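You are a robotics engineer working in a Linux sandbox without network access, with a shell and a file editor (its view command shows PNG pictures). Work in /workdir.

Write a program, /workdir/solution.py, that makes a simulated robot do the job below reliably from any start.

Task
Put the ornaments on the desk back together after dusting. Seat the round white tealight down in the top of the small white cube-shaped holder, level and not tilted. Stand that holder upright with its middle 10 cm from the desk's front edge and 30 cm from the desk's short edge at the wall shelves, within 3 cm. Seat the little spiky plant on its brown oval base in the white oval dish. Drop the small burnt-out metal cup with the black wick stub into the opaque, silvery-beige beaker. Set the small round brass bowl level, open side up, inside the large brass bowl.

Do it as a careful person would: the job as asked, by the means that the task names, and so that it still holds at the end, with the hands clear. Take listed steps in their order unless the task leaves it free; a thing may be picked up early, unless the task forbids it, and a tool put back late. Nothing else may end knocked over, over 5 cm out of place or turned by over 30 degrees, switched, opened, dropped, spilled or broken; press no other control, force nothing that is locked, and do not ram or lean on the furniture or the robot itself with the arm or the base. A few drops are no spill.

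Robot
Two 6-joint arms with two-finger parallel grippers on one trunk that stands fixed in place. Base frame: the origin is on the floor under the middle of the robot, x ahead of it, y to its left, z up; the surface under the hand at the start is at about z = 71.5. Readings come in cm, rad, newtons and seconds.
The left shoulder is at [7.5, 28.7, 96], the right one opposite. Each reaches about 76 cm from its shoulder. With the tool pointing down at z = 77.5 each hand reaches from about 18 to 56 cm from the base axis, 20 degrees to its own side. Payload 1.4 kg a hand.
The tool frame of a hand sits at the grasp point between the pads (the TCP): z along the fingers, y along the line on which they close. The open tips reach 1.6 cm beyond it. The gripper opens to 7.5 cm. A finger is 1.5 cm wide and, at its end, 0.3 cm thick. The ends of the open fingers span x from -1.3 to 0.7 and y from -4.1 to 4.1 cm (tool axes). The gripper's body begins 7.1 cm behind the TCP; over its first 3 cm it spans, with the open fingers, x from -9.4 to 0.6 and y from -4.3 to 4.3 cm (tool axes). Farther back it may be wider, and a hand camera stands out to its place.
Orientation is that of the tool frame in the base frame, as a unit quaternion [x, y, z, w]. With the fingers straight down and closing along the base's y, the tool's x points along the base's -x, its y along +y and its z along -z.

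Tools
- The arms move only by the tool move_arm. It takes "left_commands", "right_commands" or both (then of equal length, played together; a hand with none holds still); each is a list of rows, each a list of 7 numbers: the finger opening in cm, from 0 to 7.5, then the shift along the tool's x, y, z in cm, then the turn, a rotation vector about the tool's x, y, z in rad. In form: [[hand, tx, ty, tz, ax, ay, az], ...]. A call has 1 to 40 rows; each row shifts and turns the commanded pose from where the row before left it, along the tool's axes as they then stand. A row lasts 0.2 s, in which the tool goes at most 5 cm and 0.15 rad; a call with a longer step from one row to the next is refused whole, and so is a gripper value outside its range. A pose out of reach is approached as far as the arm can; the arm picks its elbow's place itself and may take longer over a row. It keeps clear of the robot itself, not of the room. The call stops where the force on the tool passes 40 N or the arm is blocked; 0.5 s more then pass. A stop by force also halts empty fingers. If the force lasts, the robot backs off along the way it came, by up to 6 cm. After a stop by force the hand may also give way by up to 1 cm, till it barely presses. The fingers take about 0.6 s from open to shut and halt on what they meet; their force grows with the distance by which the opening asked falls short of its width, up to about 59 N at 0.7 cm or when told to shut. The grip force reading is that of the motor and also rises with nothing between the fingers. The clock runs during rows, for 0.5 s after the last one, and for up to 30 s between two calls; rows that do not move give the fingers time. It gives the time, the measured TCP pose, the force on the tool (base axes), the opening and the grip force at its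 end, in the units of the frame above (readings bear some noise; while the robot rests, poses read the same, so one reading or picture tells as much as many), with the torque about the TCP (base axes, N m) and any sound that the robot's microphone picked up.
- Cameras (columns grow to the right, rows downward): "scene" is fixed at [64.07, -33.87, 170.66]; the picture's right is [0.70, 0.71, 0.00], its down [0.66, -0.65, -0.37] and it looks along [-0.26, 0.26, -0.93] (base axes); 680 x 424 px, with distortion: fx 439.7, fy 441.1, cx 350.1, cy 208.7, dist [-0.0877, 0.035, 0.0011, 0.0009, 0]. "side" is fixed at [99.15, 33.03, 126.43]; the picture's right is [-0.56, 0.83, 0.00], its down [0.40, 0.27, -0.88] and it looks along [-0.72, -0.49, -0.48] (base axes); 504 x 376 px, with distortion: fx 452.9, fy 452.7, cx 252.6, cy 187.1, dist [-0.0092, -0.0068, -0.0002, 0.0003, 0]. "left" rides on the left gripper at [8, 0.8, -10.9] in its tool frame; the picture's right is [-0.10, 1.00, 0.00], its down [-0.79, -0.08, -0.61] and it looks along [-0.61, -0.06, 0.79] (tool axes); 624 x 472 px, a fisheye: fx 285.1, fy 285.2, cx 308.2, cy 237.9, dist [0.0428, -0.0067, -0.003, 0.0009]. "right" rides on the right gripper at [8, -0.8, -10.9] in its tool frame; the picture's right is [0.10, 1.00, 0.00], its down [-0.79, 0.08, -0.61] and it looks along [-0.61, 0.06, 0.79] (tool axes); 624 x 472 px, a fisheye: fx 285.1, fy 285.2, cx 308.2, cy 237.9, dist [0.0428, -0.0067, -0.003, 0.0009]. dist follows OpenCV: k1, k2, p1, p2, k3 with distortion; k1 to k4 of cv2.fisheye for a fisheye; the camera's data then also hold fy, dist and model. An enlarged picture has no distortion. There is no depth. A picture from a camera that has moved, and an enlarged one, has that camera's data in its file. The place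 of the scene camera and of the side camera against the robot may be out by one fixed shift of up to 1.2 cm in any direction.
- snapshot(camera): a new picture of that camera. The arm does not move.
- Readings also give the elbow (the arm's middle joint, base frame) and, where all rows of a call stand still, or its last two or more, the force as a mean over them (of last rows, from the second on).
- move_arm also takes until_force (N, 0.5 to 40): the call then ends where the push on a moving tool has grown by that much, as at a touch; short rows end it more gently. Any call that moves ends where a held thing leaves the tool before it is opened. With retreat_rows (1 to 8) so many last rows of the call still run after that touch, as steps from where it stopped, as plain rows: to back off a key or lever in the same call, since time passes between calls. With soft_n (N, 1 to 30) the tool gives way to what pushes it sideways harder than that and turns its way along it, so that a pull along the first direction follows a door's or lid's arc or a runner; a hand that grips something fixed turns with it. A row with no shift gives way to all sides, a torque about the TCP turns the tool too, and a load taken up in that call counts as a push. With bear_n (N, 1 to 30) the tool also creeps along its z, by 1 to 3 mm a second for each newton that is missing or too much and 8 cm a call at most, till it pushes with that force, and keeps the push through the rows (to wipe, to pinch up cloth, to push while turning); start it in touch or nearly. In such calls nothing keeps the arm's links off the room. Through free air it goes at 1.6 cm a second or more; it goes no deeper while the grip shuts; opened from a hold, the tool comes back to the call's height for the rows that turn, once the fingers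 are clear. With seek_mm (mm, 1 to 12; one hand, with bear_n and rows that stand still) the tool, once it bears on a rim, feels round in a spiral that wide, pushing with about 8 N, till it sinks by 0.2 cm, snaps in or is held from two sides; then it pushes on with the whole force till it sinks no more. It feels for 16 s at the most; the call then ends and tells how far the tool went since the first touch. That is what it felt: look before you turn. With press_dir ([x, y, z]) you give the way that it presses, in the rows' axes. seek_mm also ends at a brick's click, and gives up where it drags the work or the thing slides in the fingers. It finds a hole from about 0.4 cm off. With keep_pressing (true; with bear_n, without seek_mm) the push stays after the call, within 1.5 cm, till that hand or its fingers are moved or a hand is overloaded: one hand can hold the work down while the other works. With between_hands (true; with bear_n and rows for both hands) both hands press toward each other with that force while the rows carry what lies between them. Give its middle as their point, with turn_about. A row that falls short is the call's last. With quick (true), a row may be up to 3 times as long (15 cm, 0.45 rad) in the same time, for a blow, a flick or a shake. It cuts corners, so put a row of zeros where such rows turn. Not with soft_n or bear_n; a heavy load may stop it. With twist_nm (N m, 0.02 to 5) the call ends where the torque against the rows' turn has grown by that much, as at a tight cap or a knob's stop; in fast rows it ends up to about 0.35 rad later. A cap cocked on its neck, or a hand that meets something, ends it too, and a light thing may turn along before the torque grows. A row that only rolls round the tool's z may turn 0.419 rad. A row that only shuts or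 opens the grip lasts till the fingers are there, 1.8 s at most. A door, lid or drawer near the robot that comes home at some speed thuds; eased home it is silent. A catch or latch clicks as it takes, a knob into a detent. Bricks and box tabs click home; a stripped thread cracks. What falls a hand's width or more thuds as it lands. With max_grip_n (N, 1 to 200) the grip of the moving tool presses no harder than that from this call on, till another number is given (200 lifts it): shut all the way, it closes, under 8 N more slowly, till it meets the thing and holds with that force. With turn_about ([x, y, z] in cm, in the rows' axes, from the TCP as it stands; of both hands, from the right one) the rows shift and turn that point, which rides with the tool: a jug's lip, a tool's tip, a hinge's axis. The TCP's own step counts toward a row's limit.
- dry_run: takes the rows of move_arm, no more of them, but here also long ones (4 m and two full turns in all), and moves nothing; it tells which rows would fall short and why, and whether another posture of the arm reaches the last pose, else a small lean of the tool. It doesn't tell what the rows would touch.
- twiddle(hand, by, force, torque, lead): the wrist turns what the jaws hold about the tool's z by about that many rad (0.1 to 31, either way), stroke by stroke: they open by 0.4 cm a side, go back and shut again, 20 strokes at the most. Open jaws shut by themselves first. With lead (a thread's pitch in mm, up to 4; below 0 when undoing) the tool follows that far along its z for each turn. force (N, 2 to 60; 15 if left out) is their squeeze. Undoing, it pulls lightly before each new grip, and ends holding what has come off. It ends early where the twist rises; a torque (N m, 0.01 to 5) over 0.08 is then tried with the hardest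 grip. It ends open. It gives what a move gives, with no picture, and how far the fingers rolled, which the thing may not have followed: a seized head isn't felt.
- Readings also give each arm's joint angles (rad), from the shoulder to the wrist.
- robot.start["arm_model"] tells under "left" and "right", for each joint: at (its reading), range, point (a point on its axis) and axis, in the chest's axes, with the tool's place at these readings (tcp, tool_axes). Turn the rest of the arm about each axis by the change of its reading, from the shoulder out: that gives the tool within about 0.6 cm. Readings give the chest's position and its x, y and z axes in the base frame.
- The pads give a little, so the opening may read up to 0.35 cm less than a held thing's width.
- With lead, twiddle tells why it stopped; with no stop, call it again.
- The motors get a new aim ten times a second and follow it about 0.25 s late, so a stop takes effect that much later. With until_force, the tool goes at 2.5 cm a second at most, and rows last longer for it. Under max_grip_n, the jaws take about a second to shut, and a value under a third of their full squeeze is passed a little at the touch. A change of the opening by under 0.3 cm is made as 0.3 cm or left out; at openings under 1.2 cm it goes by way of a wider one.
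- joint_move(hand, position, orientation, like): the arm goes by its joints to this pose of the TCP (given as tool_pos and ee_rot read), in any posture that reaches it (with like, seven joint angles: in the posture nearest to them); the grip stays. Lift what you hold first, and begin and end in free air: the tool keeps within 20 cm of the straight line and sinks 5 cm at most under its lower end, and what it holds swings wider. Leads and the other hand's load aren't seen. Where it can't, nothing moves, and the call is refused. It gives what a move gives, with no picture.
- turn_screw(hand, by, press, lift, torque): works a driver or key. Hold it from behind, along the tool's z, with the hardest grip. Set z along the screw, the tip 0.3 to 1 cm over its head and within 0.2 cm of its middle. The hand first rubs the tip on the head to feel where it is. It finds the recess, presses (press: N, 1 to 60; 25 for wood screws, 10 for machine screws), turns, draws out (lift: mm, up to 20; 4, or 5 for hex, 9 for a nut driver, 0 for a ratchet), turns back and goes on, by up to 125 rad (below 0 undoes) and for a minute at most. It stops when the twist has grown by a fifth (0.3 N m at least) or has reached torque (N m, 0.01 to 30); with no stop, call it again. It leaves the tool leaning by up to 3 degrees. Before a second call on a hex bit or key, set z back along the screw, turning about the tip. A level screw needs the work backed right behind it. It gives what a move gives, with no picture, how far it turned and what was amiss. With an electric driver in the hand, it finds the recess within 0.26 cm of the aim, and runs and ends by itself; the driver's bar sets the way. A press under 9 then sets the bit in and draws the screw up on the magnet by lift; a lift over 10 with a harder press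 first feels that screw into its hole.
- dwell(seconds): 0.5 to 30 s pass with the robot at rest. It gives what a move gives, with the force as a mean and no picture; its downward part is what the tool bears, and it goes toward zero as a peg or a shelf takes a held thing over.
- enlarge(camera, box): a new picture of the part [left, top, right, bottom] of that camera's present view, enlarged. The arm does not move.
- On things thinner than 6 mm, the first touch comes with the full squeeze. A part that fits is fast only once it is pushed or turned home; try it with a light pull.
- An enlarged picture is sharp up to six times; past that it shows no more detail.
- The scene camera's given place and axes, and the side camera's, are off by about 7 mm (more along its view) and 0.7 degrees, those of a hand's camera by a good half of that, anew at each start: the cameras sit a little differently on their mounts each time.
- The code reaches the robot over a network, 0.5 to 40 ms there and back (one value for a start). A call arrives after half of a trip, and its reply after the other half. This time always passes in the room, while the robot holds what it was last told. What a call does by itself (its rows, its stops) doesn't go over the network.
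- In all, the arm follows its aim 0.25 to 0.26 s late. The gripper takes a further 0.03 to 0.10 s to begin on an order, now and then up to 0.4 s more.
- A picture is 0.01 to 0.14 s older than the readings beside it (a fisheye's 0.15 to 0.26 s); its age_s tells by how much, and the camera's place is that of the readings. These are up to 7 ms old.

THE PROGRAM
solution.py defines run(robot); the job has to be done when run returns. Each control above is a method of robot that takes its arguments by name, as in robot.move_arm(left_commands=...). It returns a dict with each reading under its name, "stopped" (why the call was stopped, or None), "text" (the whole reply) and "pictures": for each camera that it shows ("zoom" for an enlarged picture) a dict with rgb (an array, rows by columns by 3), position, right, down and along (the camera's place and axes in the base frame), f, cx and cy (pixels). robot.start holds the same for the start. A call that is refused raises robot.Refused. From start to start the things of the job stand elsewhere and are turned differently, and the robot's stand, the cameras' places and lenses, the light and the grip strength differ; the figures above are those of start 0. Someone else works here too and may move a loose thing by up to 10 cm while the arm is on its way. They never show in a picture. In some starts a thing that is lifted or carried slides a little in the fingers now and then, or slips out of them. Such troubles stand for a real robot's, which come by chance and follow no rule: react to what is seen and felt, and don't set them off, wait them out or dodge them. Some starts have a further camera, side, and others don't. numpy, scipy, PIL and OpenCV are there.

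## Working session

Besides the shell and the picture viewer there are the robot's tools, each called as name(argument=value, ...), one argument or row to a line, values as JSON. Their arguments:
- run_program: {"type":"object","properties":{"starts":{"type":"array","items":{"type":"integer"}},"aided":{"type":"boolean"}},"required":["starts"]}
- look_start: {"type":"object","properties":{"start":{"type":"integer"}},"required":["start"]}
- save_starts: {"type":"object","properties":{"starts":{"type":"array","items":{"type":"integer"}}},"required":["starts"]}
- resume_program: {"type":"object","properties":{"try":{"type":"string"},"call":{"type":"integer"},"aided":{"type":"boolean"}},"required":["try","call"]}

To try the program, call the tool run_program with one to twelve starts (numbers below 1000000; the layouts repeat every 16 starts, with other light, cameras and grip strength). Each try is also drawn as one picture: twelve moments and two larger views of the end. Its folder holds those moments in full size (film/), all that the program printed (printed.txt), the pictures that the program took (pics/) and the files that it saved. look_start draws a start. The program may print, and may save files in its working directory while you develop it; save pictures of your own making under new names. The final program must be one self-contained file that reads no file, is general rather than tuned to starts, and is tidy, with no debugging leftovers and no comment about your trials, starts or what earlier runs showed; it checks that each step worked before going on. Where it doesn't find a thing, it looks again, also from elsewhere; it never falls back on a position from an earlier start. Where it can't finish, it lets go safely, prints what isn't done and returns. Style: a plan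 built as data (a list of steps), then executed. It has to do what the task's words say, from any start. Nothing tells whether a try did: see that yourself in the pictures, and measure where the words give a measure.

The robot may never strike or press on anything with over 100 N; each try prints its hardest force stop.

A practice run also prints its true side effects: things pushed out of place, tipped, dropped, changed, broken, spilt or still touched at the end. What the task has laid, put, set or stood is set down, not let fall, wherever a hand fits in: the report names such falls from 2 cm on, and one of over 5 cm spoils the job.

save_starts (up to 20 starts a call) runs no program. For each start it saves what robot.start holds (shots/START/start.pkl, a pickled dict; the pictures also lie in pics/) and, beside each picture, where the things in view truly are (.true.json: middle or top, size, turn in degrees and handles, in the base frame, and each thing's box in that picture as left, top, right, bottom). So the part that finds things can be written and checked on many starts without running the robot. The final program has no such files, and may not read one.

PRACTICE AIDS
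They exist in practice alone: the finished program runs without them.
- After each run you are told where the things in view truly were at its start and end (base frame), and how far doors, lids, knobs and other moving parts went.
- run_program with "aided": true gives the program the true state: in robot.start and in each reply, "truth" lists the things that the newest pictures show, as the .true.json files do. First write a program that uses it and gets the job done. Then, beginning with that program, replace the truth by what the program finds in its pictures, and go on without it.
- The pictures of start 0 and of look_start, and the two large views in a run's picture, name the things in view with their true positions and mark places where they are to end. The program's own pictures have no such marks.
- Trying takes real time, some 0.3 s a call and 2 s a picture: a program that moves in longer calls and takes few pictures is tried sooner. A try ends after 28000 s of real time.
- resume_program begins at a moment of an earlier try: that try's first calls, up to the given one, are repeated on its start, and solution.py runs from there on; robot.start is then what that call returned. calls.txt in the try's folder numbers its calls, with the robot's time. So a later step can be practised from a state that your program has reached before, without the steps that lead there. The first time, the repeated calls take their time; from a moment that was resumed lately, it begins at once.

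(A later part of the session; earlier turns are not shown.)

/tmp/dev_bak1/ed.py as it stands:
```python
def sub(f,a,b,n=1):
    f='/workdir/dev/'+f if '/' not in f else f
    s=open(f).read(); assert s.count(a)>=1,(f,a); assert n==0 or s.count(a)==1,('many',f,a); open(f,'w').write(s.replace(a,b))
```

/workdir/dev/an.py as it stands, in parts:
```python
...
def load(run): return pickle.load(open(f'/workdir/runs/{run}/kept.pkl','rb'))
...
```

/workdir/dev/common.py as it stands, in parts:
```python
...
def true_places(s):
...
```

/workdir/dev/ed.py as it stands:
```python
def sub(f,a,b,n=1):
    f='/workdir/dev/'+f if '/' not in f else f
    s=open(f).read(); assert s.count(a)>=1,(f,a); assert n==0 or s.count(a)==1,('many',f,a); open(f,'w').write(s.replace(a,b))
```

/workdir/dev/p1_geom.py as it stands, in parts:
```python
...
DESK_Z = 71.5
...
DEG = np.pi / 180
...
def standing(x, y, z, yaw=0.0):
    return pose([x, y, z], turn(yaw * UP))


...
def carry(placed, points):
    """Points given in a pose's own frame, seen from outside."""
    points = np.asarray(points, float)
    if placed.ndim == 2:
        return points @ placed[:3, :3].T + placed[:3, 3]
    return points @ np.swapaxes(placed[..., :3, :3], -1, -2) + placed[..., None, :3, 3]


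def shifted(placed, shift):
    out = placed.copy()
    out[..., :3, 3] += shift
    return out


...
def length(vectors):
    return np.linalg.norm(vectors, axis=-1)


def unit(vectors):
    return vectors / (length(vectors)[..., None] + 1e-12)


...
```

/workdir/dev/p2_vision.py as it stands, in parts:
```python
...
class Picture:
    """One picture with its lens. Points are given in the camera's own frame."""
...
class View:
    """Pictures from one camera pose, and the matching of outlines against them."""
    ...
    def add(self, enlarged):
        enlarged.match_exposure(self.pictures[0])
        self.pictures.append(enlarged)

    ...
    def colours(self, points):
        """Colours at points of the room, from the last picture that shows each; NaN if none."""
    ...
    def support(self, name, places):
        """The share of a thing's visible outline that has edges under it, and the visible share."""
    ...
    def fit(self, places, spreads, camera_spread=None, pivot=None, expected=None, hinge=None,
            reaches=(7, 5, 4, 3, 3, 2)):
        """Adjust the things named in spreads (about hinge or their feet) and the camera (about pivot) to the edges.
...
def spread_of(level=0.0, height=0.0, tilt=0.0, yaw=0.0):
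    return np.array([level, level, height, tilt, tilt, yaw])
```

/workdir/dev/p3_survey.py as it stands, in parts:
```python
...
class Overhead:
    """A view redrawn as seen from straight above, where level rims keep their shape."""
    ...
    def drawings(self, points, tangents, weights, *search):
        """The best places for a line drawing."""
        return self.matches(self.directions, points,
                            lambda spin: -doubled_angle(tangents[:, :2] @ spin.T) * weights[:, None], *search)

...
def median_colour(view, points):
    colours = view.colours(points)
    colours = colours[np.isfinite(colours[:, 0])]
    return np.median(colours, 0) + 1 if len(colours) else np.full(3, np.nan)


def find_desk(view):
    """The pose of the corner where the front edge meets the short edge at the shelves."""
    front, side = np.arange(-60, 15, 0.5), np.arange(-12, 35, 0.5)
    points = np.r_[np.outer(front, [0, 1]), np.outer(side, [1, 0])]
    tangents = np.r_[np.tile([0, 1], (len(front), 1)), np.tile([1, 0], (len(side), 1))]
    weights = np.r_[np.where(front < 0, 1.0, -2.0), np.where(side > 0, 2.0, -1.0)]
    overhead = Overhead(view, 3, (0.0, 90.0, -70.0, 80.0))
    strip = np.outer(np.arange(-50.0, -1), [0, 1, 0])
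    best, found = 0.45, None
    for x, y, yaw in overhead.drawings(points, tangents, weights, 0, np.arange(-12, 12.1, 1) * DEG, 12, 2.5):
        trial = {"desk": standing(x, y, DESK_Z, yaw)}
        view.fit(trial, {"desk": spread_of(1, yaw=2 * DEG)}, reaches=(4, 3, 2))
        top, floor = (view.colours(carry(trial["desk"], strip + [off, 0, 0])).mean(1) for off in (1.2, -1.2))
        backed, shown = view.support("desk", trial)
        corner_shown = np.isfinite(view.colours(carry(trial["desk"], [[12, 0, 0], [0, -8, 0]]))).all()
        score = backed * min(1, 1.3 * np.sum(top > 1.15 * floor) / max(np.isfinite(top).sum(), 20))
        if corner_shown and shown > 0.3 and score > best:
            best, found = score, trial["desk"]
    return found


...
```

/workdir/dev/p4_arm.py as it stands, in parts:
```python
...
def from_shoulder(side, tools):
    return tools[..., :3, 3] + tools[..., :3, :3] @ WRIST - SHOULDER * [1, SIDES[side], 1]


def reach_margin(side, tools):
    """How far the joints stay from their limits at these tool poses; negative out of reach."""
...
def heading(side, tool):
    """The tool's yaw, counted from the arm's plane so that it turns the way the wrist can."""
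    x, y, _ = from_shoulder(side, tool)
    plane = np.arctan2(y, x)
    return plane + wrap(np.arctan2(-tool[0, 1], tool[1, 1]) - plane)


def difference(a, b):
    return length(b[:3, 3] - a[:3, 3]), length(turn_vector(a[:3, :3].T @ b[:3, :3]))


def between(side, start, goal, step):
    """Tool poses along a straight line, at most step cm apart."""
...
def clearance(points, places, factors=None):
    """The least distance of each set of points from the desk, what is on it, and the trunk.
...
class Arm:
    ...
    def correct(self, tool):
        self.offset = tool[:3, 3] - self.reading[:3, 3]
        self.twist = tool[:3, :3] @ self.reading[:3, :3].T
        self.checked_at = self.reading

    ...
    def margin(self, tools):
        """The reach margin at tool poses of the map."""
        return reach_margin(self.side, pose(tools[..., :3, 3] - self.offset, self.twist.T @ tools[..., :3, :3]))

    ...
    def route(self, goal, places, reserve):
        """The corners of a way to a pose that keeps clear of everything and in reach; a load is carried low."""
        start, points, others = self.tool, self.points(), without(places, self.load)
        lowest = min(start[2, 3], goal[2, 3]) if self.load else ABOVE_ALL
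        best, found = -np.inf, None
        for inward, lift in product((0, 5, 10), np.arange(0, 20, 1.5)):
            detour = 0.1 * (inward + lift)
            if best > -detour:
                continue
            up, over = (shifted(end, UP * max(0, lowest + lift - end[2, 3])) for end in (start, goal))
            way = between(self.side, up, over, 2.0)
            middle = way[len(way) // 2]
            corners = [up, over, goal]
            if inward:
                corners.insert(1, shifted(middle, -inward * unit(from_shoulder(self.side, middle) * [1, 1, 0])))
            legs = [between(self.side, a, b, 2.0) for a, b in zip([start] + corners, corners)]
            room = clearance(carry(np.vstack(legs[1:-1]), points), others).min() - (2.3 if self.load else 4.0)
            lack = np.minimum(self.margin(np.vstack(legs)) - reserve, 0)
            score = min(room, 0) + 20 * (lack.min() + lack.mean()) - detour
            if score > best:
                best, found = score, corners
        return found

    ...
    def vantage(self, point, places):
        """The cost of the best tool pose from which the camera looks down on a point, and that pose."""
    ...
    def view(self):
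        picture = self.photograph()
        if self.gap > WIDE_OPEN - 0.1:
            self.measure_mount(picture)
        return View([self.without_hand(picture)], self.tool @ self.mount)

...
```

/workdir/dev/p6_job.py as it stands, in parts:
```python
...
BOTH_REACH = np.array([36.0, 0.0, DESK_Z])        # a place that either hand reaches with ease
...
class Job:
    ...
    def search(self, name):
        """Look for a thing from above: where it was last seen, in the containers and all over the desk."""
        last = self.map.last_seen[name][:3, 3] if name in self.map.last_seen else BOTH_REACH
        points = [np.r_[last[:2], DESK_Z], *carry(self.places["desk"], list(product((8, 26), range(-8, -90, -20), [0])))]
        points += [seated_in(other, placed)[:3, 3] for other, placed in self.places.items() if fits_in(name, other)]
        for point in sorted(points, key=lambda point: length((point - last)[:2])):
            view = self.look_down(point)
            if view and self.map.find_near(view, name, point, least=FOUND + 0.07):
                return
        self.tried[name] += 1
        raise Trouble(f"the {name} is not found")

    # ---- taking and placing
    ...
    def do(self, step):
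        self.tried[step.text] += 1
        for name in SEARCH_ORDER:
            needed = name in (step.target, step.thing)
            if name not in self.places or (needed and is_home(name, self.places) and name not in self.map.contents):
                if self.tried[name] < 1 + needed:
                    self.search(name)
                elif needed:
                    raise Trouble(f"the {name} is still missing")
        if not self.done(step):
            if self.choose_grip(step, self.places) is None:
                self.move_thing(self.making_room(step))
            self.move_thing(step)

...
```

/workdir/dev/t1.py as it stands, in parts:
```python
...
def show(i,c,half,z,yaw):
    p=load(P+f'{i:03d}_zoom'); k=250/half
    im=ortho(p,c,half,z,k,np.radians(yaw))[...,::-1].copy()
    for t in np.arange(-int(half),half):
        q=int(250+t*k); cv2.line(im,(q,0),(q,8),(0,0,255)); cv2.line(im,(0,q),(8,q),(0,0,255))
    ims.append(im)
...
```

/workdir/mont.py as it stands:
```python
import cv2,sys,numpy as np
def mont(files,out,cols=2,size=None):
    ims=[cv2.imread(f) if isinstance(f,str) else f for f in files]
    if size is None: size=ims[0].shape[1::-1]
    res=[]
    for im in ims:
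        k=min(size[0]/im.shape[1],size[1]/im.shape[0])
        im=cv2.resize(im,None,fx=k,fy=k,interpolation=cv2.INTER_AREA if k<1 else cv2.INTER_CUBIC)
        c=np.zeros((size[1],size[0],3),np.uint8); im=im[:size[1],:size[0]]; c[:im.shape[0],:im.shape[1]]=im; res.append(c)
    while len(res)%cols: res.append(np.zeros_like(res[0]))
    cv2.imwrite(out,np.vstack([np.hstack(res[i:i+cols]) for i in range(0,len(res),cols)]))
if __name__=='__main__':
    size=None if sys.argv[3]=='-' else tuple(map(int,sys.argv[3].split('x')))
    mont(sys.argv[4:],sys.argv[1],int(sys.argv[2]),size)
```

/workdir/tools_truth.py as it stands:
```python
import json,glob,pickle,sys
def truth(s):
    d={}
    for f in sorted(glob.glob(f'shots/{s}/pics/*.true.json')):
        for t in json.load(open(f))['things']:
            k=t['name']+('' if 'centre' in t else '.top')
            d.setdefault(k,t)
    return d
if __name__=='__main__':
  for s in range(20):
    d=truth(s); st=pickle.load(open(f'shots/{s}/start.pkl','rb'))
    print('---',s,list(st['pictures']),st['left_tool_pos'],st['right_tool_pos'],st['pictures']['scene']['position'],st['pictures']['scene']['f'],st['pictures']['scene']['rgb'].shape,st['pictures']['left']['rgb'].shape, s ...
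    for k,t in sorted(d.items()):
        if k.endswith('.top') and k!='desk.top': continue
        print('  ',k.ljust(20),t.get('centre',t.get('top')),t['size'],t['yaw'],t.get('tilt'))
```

```bash
cd /workdir && cat > dev/t37.py <<'E'
from an import *
import json
def cands(view):
    front, side = np.arange(-60, 15, 0.5), np.arange(-12, 35, 0.5)
    points = np.r_[np.outer(front, [0, 1]), np.outer(side, [1, 0])]
    tangents = np.r_[np.tile([0, 1], (len(front), 1)), np.tile([1, 0], (len(side), 1))]
    weights = np.r_[np.where(front < 0, 1.0, -2.0), np.where(side > 0, 2.0, -1.0)]
    overhead = Overhead(view, 3, (0.0, 90.0, -70.0, 80.0))
    strip = np.outer(np.arange(-50.0, -1), [0, 1, 0]); out=[]
    for x, y, yaw in overhead.drawings(points, tangents, weights, 0, np.arange(-12, 12.1, 1) * DEG, 12, 2.5):
        trial = {"desk": standing(x, y, DESK_Z, yaw)}
        view.fit(trial, {"desk": spread_of(1, yaw=2 * DEG)}, reaches=(4, 3, 2))
        D=trial['desk']
        top, floor = (view.colours(carry(D, strip + [off, 0, 0])).mean(1) for off in (1.2, -1.2))
        backed, shown = view.support("desk", trial)
        s1=backed * min(1, 1.3 * np.sum(top > 1.15 * floor) / max(np.isfinite(top).sum(), 20))
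        st=np.outer(np.arange(1.,25),[1,0,0])
        a,b=(view.colours(carry(D, st + [0,off, 0])) for off in (-1.2, 1.2))
        ok=np.isfinite(a+b).all(1); desk=median_colour(view,carry(D,strip+[1.5,0,0]))
        ra=np.median(a[ok]/desk,0) if ok.any() else np.zeros(3); rb=np.median(b[ok]/desk,0) if ok.any() else np.zeros(3)
        out.append((s1,shown,D,ok.sum(),ra,rb))
    return out
seen=set()
for d in sorted(glob.glob('/workdir/runs/01[0-8]_start*'))+sorted(glob.glob('/workdir/shots/*')):
    s=int(d.split('start')[1]) if 'start' in d else int(os.path.basename(d))
    if s in seen: continue
    seen.add(s)
    f=sorted(glob.glob(d+'/pics/*_scene.json')); f=[x for x in f if 'true' not in x]
    f=f[1] if len(f)>1 else f[0]
    p=Picture({**json.load(open(f)),'rgb':cv2.imread(f[:-4]+'png')[...,::-1].copy()})
    v=View([p],p.stated_pose); D=true_places(s%16)['desk']
    C=[c for c in cands(v) if c[0]>0.4 and c[1]>0.3]
    good=[c for c in C if length(c[2][:2,3]-D[:2,3])<3.3]; bad=[c for c in C if length(c[2][:2,3]-D[:2,3])>=3.3]
    g=max(good,key=lambda c:c[0]) if good else None; b=max(bad,key=lambda c:c[0]) if bad else None
    fm=lambda c: '-' if c is None else f"{c[0]:.2f} {c[2][:2,3]-D[:2,3]} n{c[3]} {c[4].mean():.2f} {c[5]}"
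    print(s,fm(g),'|',fm(b))
E
python dev/t37.py
```

```text
20 0.89 [-0.45  1.29] n24 0.98 [0.67 0.65 0.67] | 0.75 [-16.52   1.34] n24 1.26 [1.1  1.19 1.3 ]
22 0.89 [-0.36  1.95] n24 1.00 [0.52 0.49 0.47] | 0.77 [-11.1    1.94] n24 2.06 [1.11 1.03 0.99]
23 0.86 [-0.62  0.03] n24 0.93 [0.6  0.57 0.55] | 0.75 [-17.09  12.09] n24 1.22 [1.2  1.28 1.42]
25 0.90 [ 0.17 -0.36] n24 0.97 [0.52 0.47 0.44] | 0.71 [-15.77  -0.28] n24 1.10 [0.96 0.98 1.03]
26 0.85 [2.3  1.88] n24 0.97 [0.57 0.52 0.49] | 0.73 [2.83 2.27] n24 0.97 [0.57 0.53 0.5 ]
27 0.95 [-2.19  2.04] n24 0.99 [0.65 0.63 0.63] | 0.72 [-23.95  10.93] n24 1.32 [1.3  1.4  1.51]
28 0.92 [-0.41 -1.51] n24 0.98 [0.57 0.52 0.48] | 0.73 [ -0.61 -57.04] n24 0.75 [1.12 1.13 1.14]
33 0.66 [-2.23 -0.05] n24 0.97 [0.96 0.95 0.96] | 0.85 [-2.23  2.69] n22 0.98 [0.58 0.54 0.51]
35 0.92 [-1.45  0.  ] n24 1.00 [0.63 0.55 0.49] | 0.72 [-16.79   0.07] n24 1.25 [1.27 1.14 1.1 ]
37 0.98 [-0.96  0.03] n24 0.96 [0.58 0.53 0.5 ] | 0.78 [-12.99  -0.01] n24 1.25 [0.97 1.02 1.07]
40 0.87 [ 1.25 -0.59] n24 0.98 [0.64 0.61 0.6 ] | 0.73 [-20.4   -0.28] n24 1.23 [1.17 1.25 1.33]
45 0.97 [ 0.17 -0.02] n16 1.00 [0.67 0.57 0.51] | 0.92 [0.18 7.  ] n0 0.00 [0. 0. 0.]
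5 0.99 [0.23 1.87] n24 0.93 [0.54 0.51 0.46] | 0.78 [-10.9    1.93] n24 1.15 [0.92 0.98 0.99]
46 0.87 [-1.39  1.07] n24 0.95 [0.55 0.53 0.5 ] | 0.77 [-13.16   1.13] n24 1.05 [0.91 0.96 1.  ]
47 0.87 [-1.72  0.85] n20 0.99 [0.71 0.62 0.58] | 0.75 [-24.38  18.83] n13 1.17 [1.12 1.2  1.32]
49 0.86 [-0.67  2.  ] n24 0.99 [0.64 0.61 0.6 ] | 0.70 [ -0.48 -69.98] n24 1.04 [0.78 0.76 0.7 ]
50 0.86 [-0.92  0.17] n24 0.95 [0.67 0.65 0.64] | 0.70 [-18.21   6.51] n24 1.37 [1.3  1.39 1.56]
52 0.90 [-1.07  1.86] n24 0.97 [0.64 0.57 0.55] | 0.78 [-17.03   1.58] n24 1.17 [1.05 1.11 1.2 ]
54 0.92 [-0.46  0.86] n24 1.00 [0.58 0.55 0.54] | 0.68 [  0.09 -51.4 ] n24 1.17 [1.11 1.14 1.13]
55 0.89 [-1.13  0.43] n24 0.91 [0.57 0.54 0.54] | 0.75 [-16.19   0.61] n24 1.26 [1.24 1.27 1.33]
56 0.91 [ 1.08 -1.48] n24 0.96 [0.62 0.57 0.53] | 0.60 [-18.46  -0.38] n24 1.25 [1.23 1.28 1.33]
51 0.92 [2.49 0.83] n24 0.98 [0.59 0.58 0.57] | 0.70 [ 2.5  11.39] n24 0.64 [0.69 0.67 0.67]
57 0.90 [ 1.54 -0.17] n24 0.98 [0.55 0.52 0.49] | 0.67 [  1.46 -59.35] n24 0.54 [0.75 0.74 0.7 ]
58 0.85 [-0.34  1.21] n24 0.97 [0.54 0.48 0.44] | 0.74 [-15.58   1.24] n24 1.28 [1.34 1.2  1.06]
59 0.92 [-1.26  0.66] n12 0.99 [0.53 0.46 0.4 ] | 0.73 [-22.95   0.48] n24 0.98 [0.98 0.96 0.97]
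60 0.97 [-0.19  0.06] n24 0.97 [0.54 0.49 0.43] | 0.75 [-16.49   0.06] n24 1.00 [0.87 0.89 0.87]
61 0.99 [1.97 0.08] n24 0.99 [0.57 0.52 0.47] | 0.77 [  1.67 -55.87] n24 0.62 [1.02 1.01 0.99]
64 0.84 [0.41 0.63] n24 1.01 [0.7  0.67 0.66] | 0.67 [-15.14   6.23] n24 1.26 [1.25 1.36 1.51]
65 0.89 [0.72 1.28] n24 0.98 [0.64 0.59 0.57] | 0.72 [-20.42  13.61] n24 1.31 [1.28 1.39 1.49]
66 0.88 [-2.5   1.62] n24 0.94 [0.59 0.55 0.54] | -
67 0.92 [ 0.2  -1.68] n24 0.97 [0.52 0.48 0.43] | 0.72 [-15.09  -1.65] n24 1.26 [1.3  1.16 1.06]
68 0.92 [-1.58  1.24] n24 0.94 [0.54 0.48 0.43] | 0.70 [-1.6  -3.88] n24 0.96 [0.95 0.94 0.93]
69 0.98 [0.36 0.62] n24 0.96 [0.61 0.57 0.54] | 0.81 [-11.39   0.63] n24 1.22 [0.97 1.01 1.04]
71 0.86 [-0.56 -0.23] n24 0.95 [0.61 0.58 0.56] | 0.73 [-16.83  -0.05] n24 1.04 [1.03 1.05 1.15]
72 0.87 [-1.44 -0.72] n24 1.00 [0.72 0.63 0.58] | 0.51 [-20.36   3.23] n24 1.30 [1.34 1.39 1.45]
73 0.91 [-1.6   0.28] n24 0.98 [0.53 0.51 0.49] | 0.76 [-17.8    0.26] n24 1.01 [0.92 0.99 1.  ]
74 0.85 [-1.15  0.  ] n24 0.96 [0.51 0.47 0.43] | 0.74 [-17.93  -0.03] n24 1.06 [0.98 0.96 0.99]
75 0.95 [1.25 0.06] n24 0.99 [0.62 0.58 0.55] | 0.73 [-19.86  11.99] n24 1.15 [1.17 1.21 1.31]
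76 0.92 [-2.06 -0.19] n24 0.97 [0.55 0.51 0.5 ] | 0.71 [-19.5   16.55] n24 1.24 [1.17 1.26 1.42]
77 0.90 [-0.01 -0.24] n11 0.99 [0.49 0.45 0.42] | 0.67 [ -0.39 -57.19] n24 0.60 [0.99 0.98 0.97]
78 0.87 [ 0.28 -1.49] n24 0.96 [0.58 0.55 0.52] | 0.81 [-11.31  -1.36] n24 1.12 [0.95 0.99 1.05]
79 0.97 [0.17 0.67] n7 0.97 [0.53 0.47 0.43] | 0.92 [0.17 6.67] n0 0.00 [0. 0. 0.]
80 0.87 [-0.7  -0.34] n24 1.00 [0.56 0.52 0.5 ] | 0.74 [-17.01  -0.25] n24 1.09 [1.03 1.02 1.  ]
81 0.85 [-0.25  0.02] n24 0.97 [0.59 0.53 0.49] | 0.70 [-21.99  16.41] n24 1.24 [1.19 1.25 1.4 ]
82 0.92 [-0.9   1.34] n24 0.94 [0.61 0.55 0.51] | 0.68 [-16.64   1.33] n24 1.14 [1.04 1.08 1.13]
83 0.90 [0.54 0.58] n24 0.97 [0.52 0.49 0.45] | 0.70 [-15.84   0.66] n24 1.07 [1.   0.97 1.01]
84 0.89 [-1.44  1.57] n24 0.97 [0.76 0.75 0.77] | 0.74 [-17.91   1.16] n24 1.32 [1.27 1.35 1.45]
85 0.98 [-1.01  0.46] n24 0.94 [0.47 0.44 0.41] | 0.78 [-11.79   0.45] n24 1.87 [1.04 0.95 0.91]
86 0.91 [-0.41 -0.51] n24 1.00 [0.52 0.48 0.43] | 0.78 [-10.87  -0.59] n24 2.33 [1.13 1.03 1.03]
87 0.84 [ 0.98 -3.13] n24 0.98 [0.6  0.57 0.59] | 0.72 [-16.14  -3.19] n24 1.19 [1.09 1.15 1.25]
0 0.79 [-0.04  1.07] n24 1.03 [0.92 0.93 0.98] | 0.64 [  0.01 -51.81] n24 0.95 [0.87 0.84 0.81]
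1 0.82 [-0.8  -1.46] n24 1.09 [0.8  0.77 0.76] | 0.63 [ -0.66 -54.19] n24 0.86 [0.81 0.78 0.75]
10 0.78 [-0.15  0.97] n24 0.97 [0.53 0.49 0.46] | 0.68 [ -0.58 -55.57] n24 0.97 [0.88 0.88 0.86]
1000 0.87 [-0.06  1.32] n24 0.96 [0.73 0.72 0.73] | 0.74 [ -0.02 -76.88] n24 0.99 [0.96 0.96 0.94]
1001 0.59 [-1.68 -1.13] n24 1.10 [0.75 0.71 0.71] | 0.58 [ -1.46 -38.95] n24 0.92 [1.2  1.2  1.21]
1002 0.74 [-0.29  0.07] n24 0.87 [0.55 0.5  0.46] | -
1003 0.82 [-0.67 -0.39] n18 1.03 [0.64 0.58 0.53] | 0.68 [-20.81  13.44] n22 1.17 [0.73 0.79 0.84]
1004 0.52 [0.3  0.79] n24 1.09 [0.66 0.61 0.58] | 0.45 [ -0.27 -56.41] n24 0.90 [1.3  1.3  1.32]
1005 0.90 [-0.64 -1.3 ] n13 0.92 [0.53 0.49 0.45] | 0.66 [ -0.53 -58.28] n24 0.55 [0.91 0.89 0.85]
1006 0.87 [-1.42 -0.8 ] n24 0.88 [0.65 0.63 0.61] | 0.60 [ -1.24 -53.44] n24 1.03 [0.92 0.92 0.91]
1007 0.87 [ 1.21 -1.07] n16 0.83 [0.6  0.55 0.51] | 0.72 [  1.12 -16.4 ] n24 0.92 [0.76 0.75 0.76]
1008 0.86 [-0.79  0.12] n24 1.07 [0.64 0.61 0.6 ] | 0.62 [ -0.65 -52.36] n24 0.95 [0.88 0.86 0.82]
1009 0.83 [0.07 0.44] n21 0.86 [0.68 0.6  0.54] | 0.55 [ -0.11 -55.25] n24 0.75 [1.   1.   0.97]
1010 0.81 [ 0.42 -1.13] n24 0.87 [0.58 0.51 0.48] | -
1011 0.89 [0.06 0.72] n24 0.97 [0.65 0.61 0.58] | 0.68 [  0.37 -56.1 ] n24 0.41 [0.7  0.67 0.63]
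1012 - | 0.60 [-16.79 -55.28] n24 0.75 [1.15 1.27 1.36]
1013 0.73 [-0.38 -0.36] n24 0.88 [0.54 0.51 0.49] | 0.50 [ -0.03 -55.56] n24 0.82 [0.79 0.76 0.73]
1014 0.63 [1.03 0.97] n24 1.02 [0.55 0.51 0.5 ] | 0.53 [  0.75 -52.1 ] n24 0.54 [0.69 0.66 0.63]
1015 0.81 [-0.51  0.02] n24 0.84 [0.55 0.49 0.44] | 0.56 [ -0.5  -52.63] n24 1.07 [0.98 0.98 0.98]
1016 0.51 [-1.68 -1.33] n24 1.16 [0.83 0.72 0.6 ] | 0.59 [-22.65 -32.85] n24 0.99 [0.67 0.77 0.92]
1017 0.73 [0.3  2.04] n24 0.92 [0.62 0.58 0.55] | 0.54 [51.69  2.89] n24 0.98 [0.98 0.97 0.99]
1018 0.85 [-0.36 -0.33] n24 0.92 [0.59 0.55 0.53] | 0.70 [ -0.58 -55.01] n24 0.89 [0.84 0.82 0.8 ]
1019 0.94 [-0.14  0.63] n24 1.00 [0.71 0.65 0.61] | 0.76 [ -0.65 -55.11] n24 0.72 [0.98 0.93 0.9 ]
11 0.83 [-2.66 -0.26] n22 1.03 [0.6  0.55 0.51] | 0.71 [-23.05  10.42] n18 1.19 [0.85 0.92 0.95]
12 0.88 [ 1.94 -1.36] n24 1.00 [0.55 0.49 0.44] | 0.62 [  2.11 -58.2 ] n24 0.45 [0.93 0.9  0.87]
13 0.92 [-1.2  -0.09] n24 0.87 [0.7  0.67 0.66] | 0.68 [ -0.99 -55.92] n24 0.66 [0.96 0.95 0.93]
14 0.57 [-0.93 -1.14] n24 0.85 [0.63 0.62 0.6 ] | -
15 0.86 [0.82 0.1 ] n24 0.87 [0.7  0.66 0.66] | 0.70 [  0.81 -16.8 ] n24 1.00 [0.91 0.91 0.91]
16 0.85 [0.35 0.81] n24 1.10 [0.64 0.62 0.61] | 0.59 [-17.24  14.64] n24 1.27 [1.19 1.28 1.41]
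17 0.84 [ 0.18 -0.56] n23 1.06 [0.69 0.63 0.6 ] | 0.61 [  0.18 -73.5 ] n24 0.96 [0.92 0.91 0.89]
18 0.49 [-0.02  2.78] n24 1.78 [1.18 1.15 1.14] | 0.61 [  0.08 -67.92] n24 0.51 [0.49 0.44 0.4 ]
19 0.89 [-1.12 -0.74] n22 0.91 [0.58 0.54 0.51] | 0.76 [ -1.26 -57.27] n24 0.54 [0.88 0.86 0.81]
2 0.74 [ 0.03 -1.43] n24 0.90 [0.61 0.57 0.54] | 0.57 [ -0.47 -58.28] n24 0.87 [0.82 0.78 0.75]
3 0.63 [-1.1  -0.32] n14 1.20 [0.65 0.61 0.59] | 0.64 [ -0.73 -37.04] n24 0.79 [0.81 0.81 0.81]
4 - | 0.47 [  1.53 -50.84] n24 0.83 [0.77 0.75 0.69]
6 0.63 [1.97 0.08] n24 1.03 [0.56 0.54 0.52] | 0.64 [  1.76 -51.78] n24 0.84 [0.72 0.73 0.73]
7 0.83 [ 0.17 -0.92] n24 0.88 [0.66 0.64 0.64] | 0.68 [ 0.15 -9.13] n24 0.75 [0.74 0.74 0.75]
8 0.74 [-1.25 -1.29] n24 1.05 [0.82 0.79 0.79] | 0.64 [ -1.09 -22.48] n24 1.02 [0.9 0.9 0.9]
9 0.90 [0.3  0.06] n24 0.94 [0.71 0.7  0.71] | 0.71 [0.35 4.59] n24 0.71 [0.74 0.73 0.76]
```

```bash
cd /workdir && python - <<'E'
import sys; sys.path.insert(0,'/workdir/dev')
from ed import sub
sub('p3_survey.py','''def find_desk(view):''','''def drop_along(view, desk, edge, outward, least):
    """How clearly the top is brighter than the floor along an edge, of which least points have to show."""
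    top, floor = (view.colours(carry(desk, edge + off * np.array(outward))).mean(1) for off in (-1.2, 1.2))
    return min(1, 1.3 * np.sum(top > 1.12 * floor) / max(np.isfinite(top + floor).sum(), least))


def find_desk(view):''')
sub('p3_survey.py','''    strip = np.outer(np.arange(-50.0, -1), [0, 1, 0])
    best, found = 0.45, None
''','''    best, found = 0.45, None
''')
sub('p3_survey.py','''        top, floor = (view.colours(carry(trial["desk"], strip + [off, 0, 0])).mean(1) for off in (1.2, -1.2))
        backed, shown = view.support("desk", trial)
        corner_shown = np.isfinite(view.colours(carry(trial["desk"], [[12, 0, 0], [0, -8, 0]]))).all()
        score = backed * min(1, 1.3 * np.sum(top > 1.15 * floor) / max(np.isfinite(top).sum(), 20))
        if corner_shown and shown > 0.3 and score > best:
''','''        backed, shown = view.support("desk", trial)
        score = (backed * drop_along(view, trial["desk"], np.outer(np.arange(1.0, 50), [0, -1, 0]), (-1, 0, 0), 20)
                 * drop_along(view, trial["desk"], np.outer(np.arange(1.0, 25), [1, 0, 0]), (0, 1, 0), 4))
        if shown > 0.3 and score > best:
''')
E
cat > dev/t37.py <<'E'
from an import *
seen=set(); out=[]
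for d in sorted(glob.glob('/workdir/runs/01[0-8]_start*'))+sorted(glob.glob('/workdir/shots/*')):
    s=int(d.split('start')[1]) if 'start' in d else int(os.path.basename(d))
    if s in seen: continue
    seen.add(s)
    f=sorted(glob.glob(d+'/pics/*_scene.json')); f=[x for x in f if 'true' not in x]
    f=f[1] if len(f)>1 else f[0]
    p=Picture({**json.load(open(f)),'rgb':cv2.imread(f[:-4]+'png')[...,::-1].copy()})
    v=View([p],p.stated_pose); D=true_places(s%16)['desk']; g=find_desk(v)
    e=None if g is None else length(g[:2,3]-D[:2,3])
    if e is None or e>3.3: print(d[9:],e, None if g is None else g[:2,3]-D[:2,3])
print(len(seen))
E
python dev/t37.py; cat dev/t11.py
```

```text
runs/010_start33 3.4947025724735035 [-2.23  2.69]
shots/0 51.69671688186139 [  0.09 -51.7 ]
shots/1012 None None
shots/4 None None
89
from common import *
class R: pass
for s in range(16):
    r=R(); r.start=pickle.load(open(f'shots/{s}/start.pkl','rb')); job=Job(r); job.map.places=true_places(s); out=[]; t=time.time()
    for step in PLAN:
        c=job.choose_grip(step,job.places); seat=np.eye(4)
        if c:
            arm,g=c; i=int(round(np.arcsin(abs(g[2,0]))/DEG)); tool=job.places[step.thing]@g; sc=job.rate_seats(arm,step,inverse(g),job.places); seat=seats(step)[sc.argmax()]; t2=letting_go(step,job.places,seat,inverse(g))
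            tk=job.rate(arm,step,tool[None],hand_points(step.opening),{n:p for n,p in job.places.items() if CONTAINERS.get(n)!=step.thing},[step.thing])[0]
            o=f"{arm.side[0]}{i} {tk:.1f}/{sc.max():.1f}"+('*' if length(seat[:2,3])>0 else '')
        else: o='NONE'
        job.map.put(step.thing,anchor(step,job.places)@seat)
        if step.target!='desk': job.map.contents[step.thing]=inverse(job.places[step.target])@job.places[step.thing]
        p=anchor(step,job.places)[:3,3]; cost,tool,arm=min(((*a.vantage(p,job.places),a) for a in job.arms),key=lambda w:w[0])
        out.append(o+f" v{np.arccos(unit((tool@arm.mount)[:3,3]-p)[2])/DEG:.0f}")
    print(s,' | '.join(o.ljust(16) for o in out),round(time.time()-t,1))
```

```bash
cd /workdir && python - <<'E'
import sys; sys.path.insert(0,'/workdir/dev')
from ed import sub
sub('p3_survey.py','''        score = (backed * drop_along(view, trial["desk"], np.outer(np.arange(1.0, 50), [0, -1, 0]), (-1, 0, 0), 20)
                 * drop_along(view, trial["desk"], np.outer(np.arange(1.0, 25), [1, 0, 0]), (0, 1, 0), 4))
        if shown > 0.3 and score > best:
''','''        corner_shown = np.isfinite(view.colours(carry(trial["desk"], [[3, 1.2, 0], [0, -8, 0]]))).all()
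        at_front = drop_along(view, trial["desk"], np.outer(np.arange(1.0, 50), [0, -1, 0]), (-1, 0, 0), 20)
        at_side = drop_along(view, trial["desk"], np.outer(np.arange(1.0, 25), [1, 0, 0]), (0, 1, 0), 3)
        score = backed * at_front * (0.85 + 0.15 * at_side)
        if corner_shown and shown > 0.3 and score > best:
''')
E
python dev/t37.py; ls -d runs/*start0 runs/*start16 runs/*start4 runs/*start20 2>/dev/null
```

```text
runs/010_start33 3.4947025724735035 [-2.23  2.69]
shots/1012 17.92919940841527 [-17.3    4.71]
shots/1016 39.9021551308988 [-22.65 -32.85]
shots/18 67.92128360824763 [  0.08 -67.92]
shots/4 50.86568581885456 [  1.53 -50.84]
89
runs/002_start0
runs/003_start0
runs/004_start0
runs/005_start4
runs/009_start16
runs/010_start20
```

```bash
cd /workdir && cat > dev/t38.py <<'E'
from common import *
class R: pass
rng=np.random.default_rng(0); res=[]; t0=time.time()
for s in range(0,16,int(sys.argv[1]) if sys.argv[1:] else 2):
    r=R(); r.start=pickle.load(open(f'shots/{s}/start.pkl','rb')); job=Job(r); P=job.map.places=true_places(s)
    pts=[*carry(P["desk"], list(product((8, 26), range(-8, -90, -20), [0])))]+[p[:3,3] for n,p in P.items() if n!='desk']
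    for a in job.arms: a.reading=a.park_pose
    for i in rng.integers(len(pts),size=14):
        cost,tool,arm=min(((*a.vantage(pts[i],P),a) for a in job.arms),key=lambda w:w[0])
        if tool is None: continue
        for a in job.arms:
            if a is not arm and not a.parked:
                c=a.route(a.park_pose,P,0.03); legs=np.vstack([between(a.side,x,y,2.) for x,y in zip([a.tool]+c,c)]); res.append((a.margin(legs).min(),clearance(carry(legs,a.points()),P).min(),len(c),'park')); a.reading=a.park_pose
        c=arm.route(tool,P,0.03); legs=np.vstack([between(arm.side,x,y,2.) for x,y in zip([arm.tool]+c,c)])
        res.append((arm.margin(legs).min(),clearance(carry(legs,arm.points()),P).min(),len(c),'go'))
        if res[-1][0]<0: print(s,arm.side,arm.tool[:3,3],round(heading(arm.side,arm.tool)/DEG),tool[:3,3],round(heading(arm.side,tool)/DEG),np.round(res[-1][:2],2))
        arm.reading=tool
m=np.array([r[:3] for r in res]); print(len(m),'margin<0',(m[:,0]<0).sum(),'<.025',(m[:,0]<0.025).sum(),'min',m[:,0].min(),'clear min',np.sort(m[:,1])[:5],'corners',np.bincount(m[:,2].astype(int)),time.time()-t0)
E
python dev/t38.py; grep -n REACH runs/018_start84/log.txt | cut -c1-420 | head -5
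```

```text
152 margin<0 0 <.025 0 min 0.06582012175355345 clear min [-0.09  0.66  0.97  1.01  1.01] corners [  0   0   0 150   2] 5.1355140209198
255:   m165 l n=9 g=7.5 d=[ 1.08 -0.06 -5.39] pos=[50.63, 34.16, 93.66] F=[-4.9, -1.8, -0.9] gap=7.49 gf=0.0  REACH ['row 5 (row 5: joint 4 at its end (1 is at the shoulder); short by 1.1 cm and 0.0 rad)'][-0.279, 0.867, 0.0, 0.831, 1.532, 1.319, 1.311] 
284:   m188 l n=39 g=7.5 d=[ -3.38 -21.72   3.31] pos=[48.71, 30.67, 90.79] F=[-11.3, 3.1, -1.8] gap=7.49 gf=0.0  REACH ['row 9 (row 9: joint 4 at its end (1 is at the shoulder); short by 0.3 cm and 0.052 rad)'][0.136, 0.916, 0.0, 0.845, 1.532, 1.745, -0.988] 
285:   m190 l n=33 g=7.5 d=[  0.76 -21.16   4.38] pos=[48.42, 30.43, 90.71] F=[-2.9, 1.2, 0.9] gap=7.49 gf=0.1  REACH ['row 3 (row 3: joint 4 at its end (1 is at the shoulder); short by 0.3 cm and 0.052 rad)'][0.138, 0.918, 0.0, 0.846, 1.534, 1.74, -0.929] 
286:   m192 l n=33 g=7.5 d=[  1.09 -21.02   4.29] pos=[48.02, 30.29, 90.51] F=[-1.7, 1.1, 0.5] gap=7.49 gf=0.1  REACH ['row 3 (row 3: joint 4 at its end (1 is at the shoulder); short by 0.3 cm and 0.052 rad)'][0.138, 0.918, 0.0, 0.859, 1.532, 1.737, -0.878] 
289:   m195 l n=9 g=7.5 d=[ 1.34  0.1  -5.33] pos=[47.88, 30.36, 90.42] F=[9.2, -1.2, 1.4] gap=7.49 gf=0.1  REACH ['row 1 (row 1: joint 4 at its end (1 is at the shoulder); short by 0.9 cm and 0.0 rad)'][0.138, 0.915, 0.0, 0.866, 1.531, 1.737, -0.876] 
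```

```bash
cd /workdir && sed -n 250,300p runs/018_start84/log.txt | cut -c1-200; cat > dev/t39.py <<'E'
from an import *
K=load('018_start84')
for k in K:
    a=k['arm']
    if a and 160<k['n']<200: print(k['n'],k['tag'],a['side'],a['reading'][:3,3],a['reading'][:3,2],round(heading(a['side'],a['reading'])/DEG),reach_margin(a['side'],a['reading']))
E
python dev/t39.py
```

```text
   m162 l n=16 g=7.5 d=[-5.42 -0.25 -1.05] pos=[50.55, 34.12, 90.3] F=[-7.7, -2.3, -0.7] gap=7.49 gf=0.1   
#163 263s locate [0.51 0.51 0.51 0.51 0.51 0.51] {desk:0.99 dish:0.83 plant:0.00}
#163 263s find_near plant 0.39 [48.09 29.3  72.  ] yaw -128 tilt 4.8
#163 263s TROUBLE the plant is not where it was
   m164 l n=1 g=7.5 d=[0. 0. 0.] pos=[50.56, 34.13, 90.3] F=[-5.5, -1.3, -0.7] gap=7.49 gf=0.1   
   m165 l n=9 g=7.5 d=[ 1.08 -0.06 -5.39] pos=[50.63, 34.16, 93.66] F=[-4.9, -1.8, -0.9] gap=7.49 gf=0.0  REACH ['row 5 (row 5: joint 4 at its end (1 is at the shoulder); short by 1.1 cm and 0.0 rad)'
   m167 l n=18 g=7.5 d=[-9.16 35.39 -6.71] pos=[17.95, 52.14, 98.64] F=[2.6, 2.5, 2.2] gap=7.49 gf=0.0   
#174 272s survey large bowl 0.91 [ 58.21 -17.12  71.5 ] yaw -0 tilt 0.0
#174 272s survey small bowl 0.95 [ 36.11 -18.14  71.5 ] yaw -0 tilt 0.0
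#174 272s survey dish 0.79 [49.12 30.37 71.5 ] yaw 83 tilt 0.0
#174 272s survey beaker 0.77 [50.63 -0.1  71.5 ] yaw -0 tilt 0.0
#174 272s survey holder 0.68 [38.53 16.05 71.5 ] yaw 91 tilt 0.0
#174 272s survey plant 0.25 [46.61 29.23 72.06] yaw 40 tilt 7.8
#174 272s survey burnt-out cup 0.86 [38.08 -2.54 71.5 ] yaw 0 tilt 0.0
#174 272s survey tealight 0.48 [62.34 24.75 71.5 ] yaw 0 tilt 0.0
   m175 l n=1 g=7.5 d=[0. 0. 0.] pos=[17.92, 52.12, 98.63] F=[2.3, 2.9, 0.3] gap=7.49 gf=0.2   
   m176 l n=18 g=7.5 d=[  4.04 -34.76   9.27] pos=[49.01, 36.21, 90.49] F=[-5.8, -1.7, -1.1] gap=7.49 gf=0.1   
#177 285s locate [0.49 0.84 0.83 0.81] {desk:0.99 dish:0.83}
#177 285s drift [-1.03  1.15  0.11] [ 3.19 -1.7   0.72] tool [47.98 37.36 90.6 ]
#178 285s drift [-1.03  1.15  0.11] [ 3.19 -1.7   0.72] tool [47.98 37.36 90.6 ]
#178 285s find_near plant 0.38 [47.51 29.59 72.14] yaw -123 tilt 1.8
   m179 l n=1 g=7.5 d=[0. 0. 0.] pos=[49.02, 36.21, 90.49] F=[-4.9, -1.3, -1.3] gap=7.49 gf=0.0   
   m180 l n=11 g=7.5 d=[ 2.38 -1.96  2.79] pos=[50.8, 33.25, 87.33] F=[1.4, 1.2, -0.2] gap=7.49 gf=0.1   
#181 290s locate [0.82 0.83 0.82 0.83] {desk:0.89 dish:0.80}
#181 290s drift [-0.86  1.09  0.25] [ 2.71 -2.12  0.81] tool [49.94 34.34 87.58]
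#182 290s drift [-0.86  1.09  0.25] [ 2.71 -2.12  0.81] tool [49.94 34.34 87.58]
#182 290s find_near plant 0.32 [47.54 28.81 72.26] yaw 58 tilt 1.1
   m183 l n=1 g=7.5 d=[0. 0. 0.] pos=[50.81, 33.25, 87.33] F=[0.8, 0.1, -0.4] gap=7.49 gf=0.0   
   m184 l n=40 g=7.5 d=[ 0.85  6.39 -4.12] pos=[51.88, 33.26, 90.55] F=[5.5, -0.4, 0.4] gap=7.49 gf=0.1   
#185 300s locate [0.81 0.82 0.81 0.82] {desk:0.98 dish:0.82}
#185 300s drift [-0.79  0.65  1.34] [ 2.75 -3.21  0.86] tool [51.09 33.91 91.89]
#186 300s drift [-0.79  0.65  1.34] [ 2.75 -3.21  0.86] tool [51.09 33.91 91.89]
#186 300s find_near plant 0.40 [47.74 28.84 72.17] yaw 48 tilt 4.0
   m187 l n=1 g=7.5 d=[0. 0. 0.] pos=[51.88, 33.25, 90.55] F=[5.5, 0.8, 1.1] gap=7.49 gf=0.1   
   m188 l n=39 g=7.5 d=[ -3.38 -21.72   3.31] pos=[48.71, 30.67, 90.79] F=[-11.3, 3.1, -1.8] gap=7.49 gf=0.0  REACH ['row 9 (row 9: joint 4 at its end (1 is at the shoulder); short by 0.3 cm and 0.052
   m190 l n=33 g=7.5 d=[  0.76 -21.16   4.38] pos=[48.42, 30.43, 90.71] F=[-2.9, 1.2, 0.9] gap=7.49 gf=0.1  REACH ['row 3 (row 3: joint 4 at its end (1 is at the shoulder); short by 0.3 cm and 0.052 r
   m192 l n=33 g=7.5 d=[  1.09 -21.02   4.29] pos=[48.02, 30.29, 90.51] F=[-1.7, 1.1, 0.5] gap=7.49 gf=0.1  REACH ['row 3 (row 3: joint 4 at its end (1 is at the shoulder); short by 0.3 cm and 0.052 r
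#193 311s TROUBLE the left arm stopped on its way (out of reach)
   m194 l n=1 g=7.5 d=[0. 0. 0.] pos=[48.02, 30.29, 90.51] F=[-1.6, 0.8, 0.9] gap=7.49 gf=0.0   
   m195 l n=9 g=7.5 d=[ 1.34  0.1  -5.33] pos=[47.88, 30.36, 90.42] F=[9.2, -1.2, 1.4] gap=7.49 gf=0.1  REACH ['row 1 (row 1: joint 4 at its end (1 is at the shoulder); short by 0.9 cm and 0.0 rad)'][
   m197 l n=27 g=7.5 d=[26.24 16.86 -4.77] pos=[17.59, 51.69, 98.61] F=[-0.3, 0.0, -2.1] gap=7.49 gf=0.2   
#204 319s survey large bowl 0.91 [ 58.21 -17.12  71.5 ] yaw -0 tilt 0.0
#204 319s survey small bowl 0.95 [ 36.11 -18.14  71.5 ] yaw -0 tilt 0.0
#204 319s survey dish 0.79 [49.12 30.37 71.5 ] yaw 83 tilt 0.0
#204 319s survey beaker 0.79 [50.63 -0.1  71.5 ] yaw -0 tilt 0.0
#204 319s survey holder 0.69 [38.53 16.04 71.5 ] yaw 1 tilt 0.0
#204 319s survey plant 0.25 [46.58 29.24 72.05] yaw 40 tilt 7.9
#204 319s survey burnt-out cup 0.86 [38.08 -2.54 71.5 ] yaw 0 tilt 0.0
#204 319s survey tealight 0.48 [62.34 24.75 71.5 ] yaw 0 tilt 0.0
   m205 l n=1 g=7.5 d=[0. 0. 0.] pos=[17.6, 51.72, 98.64] F=[-0.5, -0.3, -2.1] gap=7.49 gf=0.1   
   m206 l n=18 g=7.5 d=[ -3.49 -34.93  11.41] pos=[49.06, 36.44, 87.76] F=[-6.7, -1.4, -0.9] gap=7.49 gf=0.0   
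177 look left [49.01 36.21 90.49] [-0.01 -0.17 -0.99] 83 0.17080627989411012
178 down left [49.01 36.21 90.49] [-0.01 -0.17 -0.99] 83 0.17080627989411012
181 look left [50.8  33.25 87.33] [-0.03  0.13 -0.99] 87 0.2566866610685982
182 down left [50.8  33.25 87.33] [-0.03  0.13 -0.99] 87 0.2566866610685982
185 look left [51.88 33.26 90.55] [ 0.02  0.2  -0.98] -105 0.2988530139749319
186 down left [51.88 33.26 90.55] [ 0.02  0.2  -0.98] -105 0.2988530139749319
```

```bash
cd /workdir && cat > dev/t39.py <<'E'
from an import *
class R: pass
K=load('018_start84'); k=[k for k in K if k['n']==186][0]; a=k['arm']; P=k['places']
r=R(); r.start=pickle.load(open(f'shots/4/start.pkl','rb')); job=Job(r); arm=job.arms[0]; arm.reading=a['reading']; arm.correct(a['tool']); arm.mount=a['mount']
for p in carry(P["desk"], list(product((8, 26), range(-8, -90, -20), [0]))):
    c,tool=arm.vantage(p,P)
    if tool is None: continue
    o=[]
    for res in (0.03,0.1,0.2):
        cs=arm.route(tool,P,res); legs=np.vstack([between(arm.side,x,y,2.) for x,y in zip([arm.tool]+cs,cs)]); o.append((len(cs),round(arm.margin(legs).min(),2),round(clearance(carry(legs,arm.points()),P).min(),1)))
    print(p,tool[:3,3],round(heading('left',tool)/DEG),round(float(arm.margin(tool)),2),o)
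E
python dev/t39.py
```

```text
[36.18 38.   71.5 ] [36.6  33.51 89.96] -94 0.41 [(3, np.float64(0.3), np.float64(11.8)), (3, np.float64(0.3), np.float64(11.8)), (3, np.float64(0.3), np.float64(11.8))]
[36.69 18.01 71.5 ] [37.11 13.52 89.96] -94 0.45 [(3, np.float64(0.3), np.float64(10.8)), (3, np.float64(0.3), np.float64(10.8)), (3, np.float64(0.3), np.float64(10.8))]
[37.19 -1.99 71.5 ] [40.93  2.04 87.83] 64 0.29 [(4, np.float64(0.08), np.float64(5.6)), (4, np.float64(0.08), np.float64(5.6)), (4, np.float64(0.17), np.float64(5.6))]
[ 37.7  -21.98  71.5 ] [34.17 -9.64 90.27] 59 0.16 [(4, np.float64(0.01), np.float64(11.7)), (4, np.float64(0.13), np.float64(11.4)), (4, np.float64(0.13), np.float64(11.4))]
[54.18 38.45 71.5 ] [50.83 34.08 91.34] -105 0.3 [(3, np.float64(0.3), np.float64(12.6)), (3, np.float64(0.3), np.float64(12.6)), (3, np.float64(0.3), np.float64(12.6))]
[54.68 18.46 71.5 ] [54.95 18.69 87.73] 103 0.14 [(4, np.float64(-0.21), np.float64(7.5)), (4, np.float64(-0.21), np.float64(7.5)), (4, np.float64(-0.21), np.float64(7.5))]
[55.19 -1.53 71.5 ] [50.6  12.25 89.38] 91 0.22 [(4, np.float64(-0.11), np.float64(9.1)), (4, np.float64(-0.11), np.float64(9.1)), (4, np.float64(-0.11), np.float64(9.1))]
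[ 55.69 -21.53  71.5 ] [39.74 -6.47 93.46] -76 0.18 [(3, np.float64(0.18), np.float64(10.5)), (3, np.float64(0.18), np.float64(10.5)), (3, np.float64(0.18), np.float64(10.5))]
```

```bash
cd /workdir && python - <<'E'
import sys; sys.path.insert(0,'/workdir/dev')
from ed import sub
sub('p4_arm.py','''def difference(a, b):''','''def drawn_in(side, tool, most):
    """A tool pose brought nearer to the shoulder, where the wrist has more play."""
    out = from_shoulder(side, tool) * [1, 1, 0]
    return shifted(tool, -np.clip(length(out) - 26, 0, most) * unit(out))


def difference(a, b):''')
sub('p4_arm.py','''product((0, 5, 10), np.arange(0, 20, 1.5))''','''product((0, 4, 8, 15), np.arange(0, 20, 1.5))''')
sub('p4_arm.py','''            way = between(self.side, up, over, 2.0)
            middle = way[len(way) // 2]
            corners = [up, over, goal]
            if inward:
                corners.insert(1, shifted(middle, -inward * unit(from_shoulder(self.side, middle) * [1, 1, 0])))
''','''            corners = [up, *(drawn_in(self.side, end, inward) for end in (up, over) if inward), over, goal]
''')
sub('p6_job.py','''        last = self.map.last_seen[name][:3, 3] if name in self.map.last_seen else BOTH_REACH
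''','''        self.tried[name] += 1
        last = self.map.last_seen[name][:3, 3] if name in self.map.last_seen else BOTH_REACH
''')
sub('p6_job.py','''                return
        self.tried[name] += 1
        raise''','''                self.tried[name] = 0
                return
        raise''')
sub('p6_job.py','''                if self.tried[name] < 1 + needed:''','''                if self.tried[name] < (3 if needed else 1):''')
E
python dev/t39.py; python dev/t38.py 1; cat dev/t34.py
```

```text
[36.18 38.   71.5 ] [36.6  33.51 89.96] -94 0.41 [(3, np.float64(0.3), np.float64(11.8)), (3, np.float64(0.3), np.float64(11.8)), (3, np.float64(0.3), np.float64(11.8))]
[36.69 18.01 71.5 ] [37.11 13.52 89.96] -94 0.45 [(3, np.float64(0.3), np.float64(10.8)), (3, np.float64(0.3), np.float64(10.8)), (3, np.float64(0.3), np.float64(10.8))]
[37.19 -1.99 71.5 ] [40.93  2.04 87.83] 64 0.29 [(5, np.float64(0.12), np.float64(5.6)), (5, np.float64(0.12), np.float64(5.6)), (5, np.float64(0.25), np.float64(5.6))]
[ 37.7  -21.98  71.5 ] [34.17 -9.64 90.27] 59 0.16 [(5, np.float64(0.14), np.float64(8.9)), (5, np.float64(0.14), np.float64(8.9)), (5, np.float64(0.14), np.float64(8.9))]
[54.18 38.45 71.5 ] [50.83 34.08 91.34] -105 0.3 [(3, np.float64(0.3), np.float64(12.6)), (3, np.float64(0.3), np.float64(12.6)), (3, np.float64(0.3), np.float64(12.6))]
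[54.68 18.46 71.5 ] [54.95 18.69 87.73] 103 0.14 [(5, np.float64(0.11), np.float64(7.5)), (5, np.float64(0.11), np.float64(7.5)), (5, np.float64(0.11), np.float64(7.5))]
[55.19 -1.53 71.5 ] [50.6  12.25 89.38] 91 0.22 [(5, np.float64(0.14), np.float64(9.1)), (5, np.float64(0.14), np.float64(9.1)), (5, np.float64(0.14), np.float64(9.1))]
[ 55.69 -21.53  71.5 ] [39.74 -6.47 93.46] -76 0.18 [(3, np.float64(0.18), np.float64(10.5)), (3, np.float64(0.18), np.float64(10.5)), (3, np.float64(0.18), np.float64(10.5))]
306 margin<0 0 <.025 0 min 0.025579206240532892 clear min [-0.23  0.33  0.45  0.76  0.82] corners [  0   0   0 294   0  12] 16.89179301261902
from an import *
class R: pass
r=R(); r.start=pickle.load(open('shots/13/start.pkl','rb')); job=Job(r)
K=load('018_start77'); k=[k for k in K if k['tag']=='survey'][3]; job.map.places=P=dict(k['places']); step=PLAN[2]; job.map.contents={'tealight':inverse(P['holder'])@P['tealight']}
for n,p in P.items(): print(n,p[:3,3],round(yaw_of(p)/DEG))
for arm,grip in product(job.arms[:1],step.grips):
    t=P['plant']@grip; pts=hand_points(step.opening)
    print(round(np.arcsin(grip[2,0])/DEG),'reach',arm.margin(t),arm.margin(shifted(t,9*UP)),{n[:4]:round(float(clearance(carry(t,pts),{n:p},{'desk':50,'plant':1})),1) for n,p in P.items() if n in('plant','dish','holder')},job.rate(arm,step,t[None],pts,P,['plant']),job.rate_seats(arm,step,inverse(grip),P))
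```

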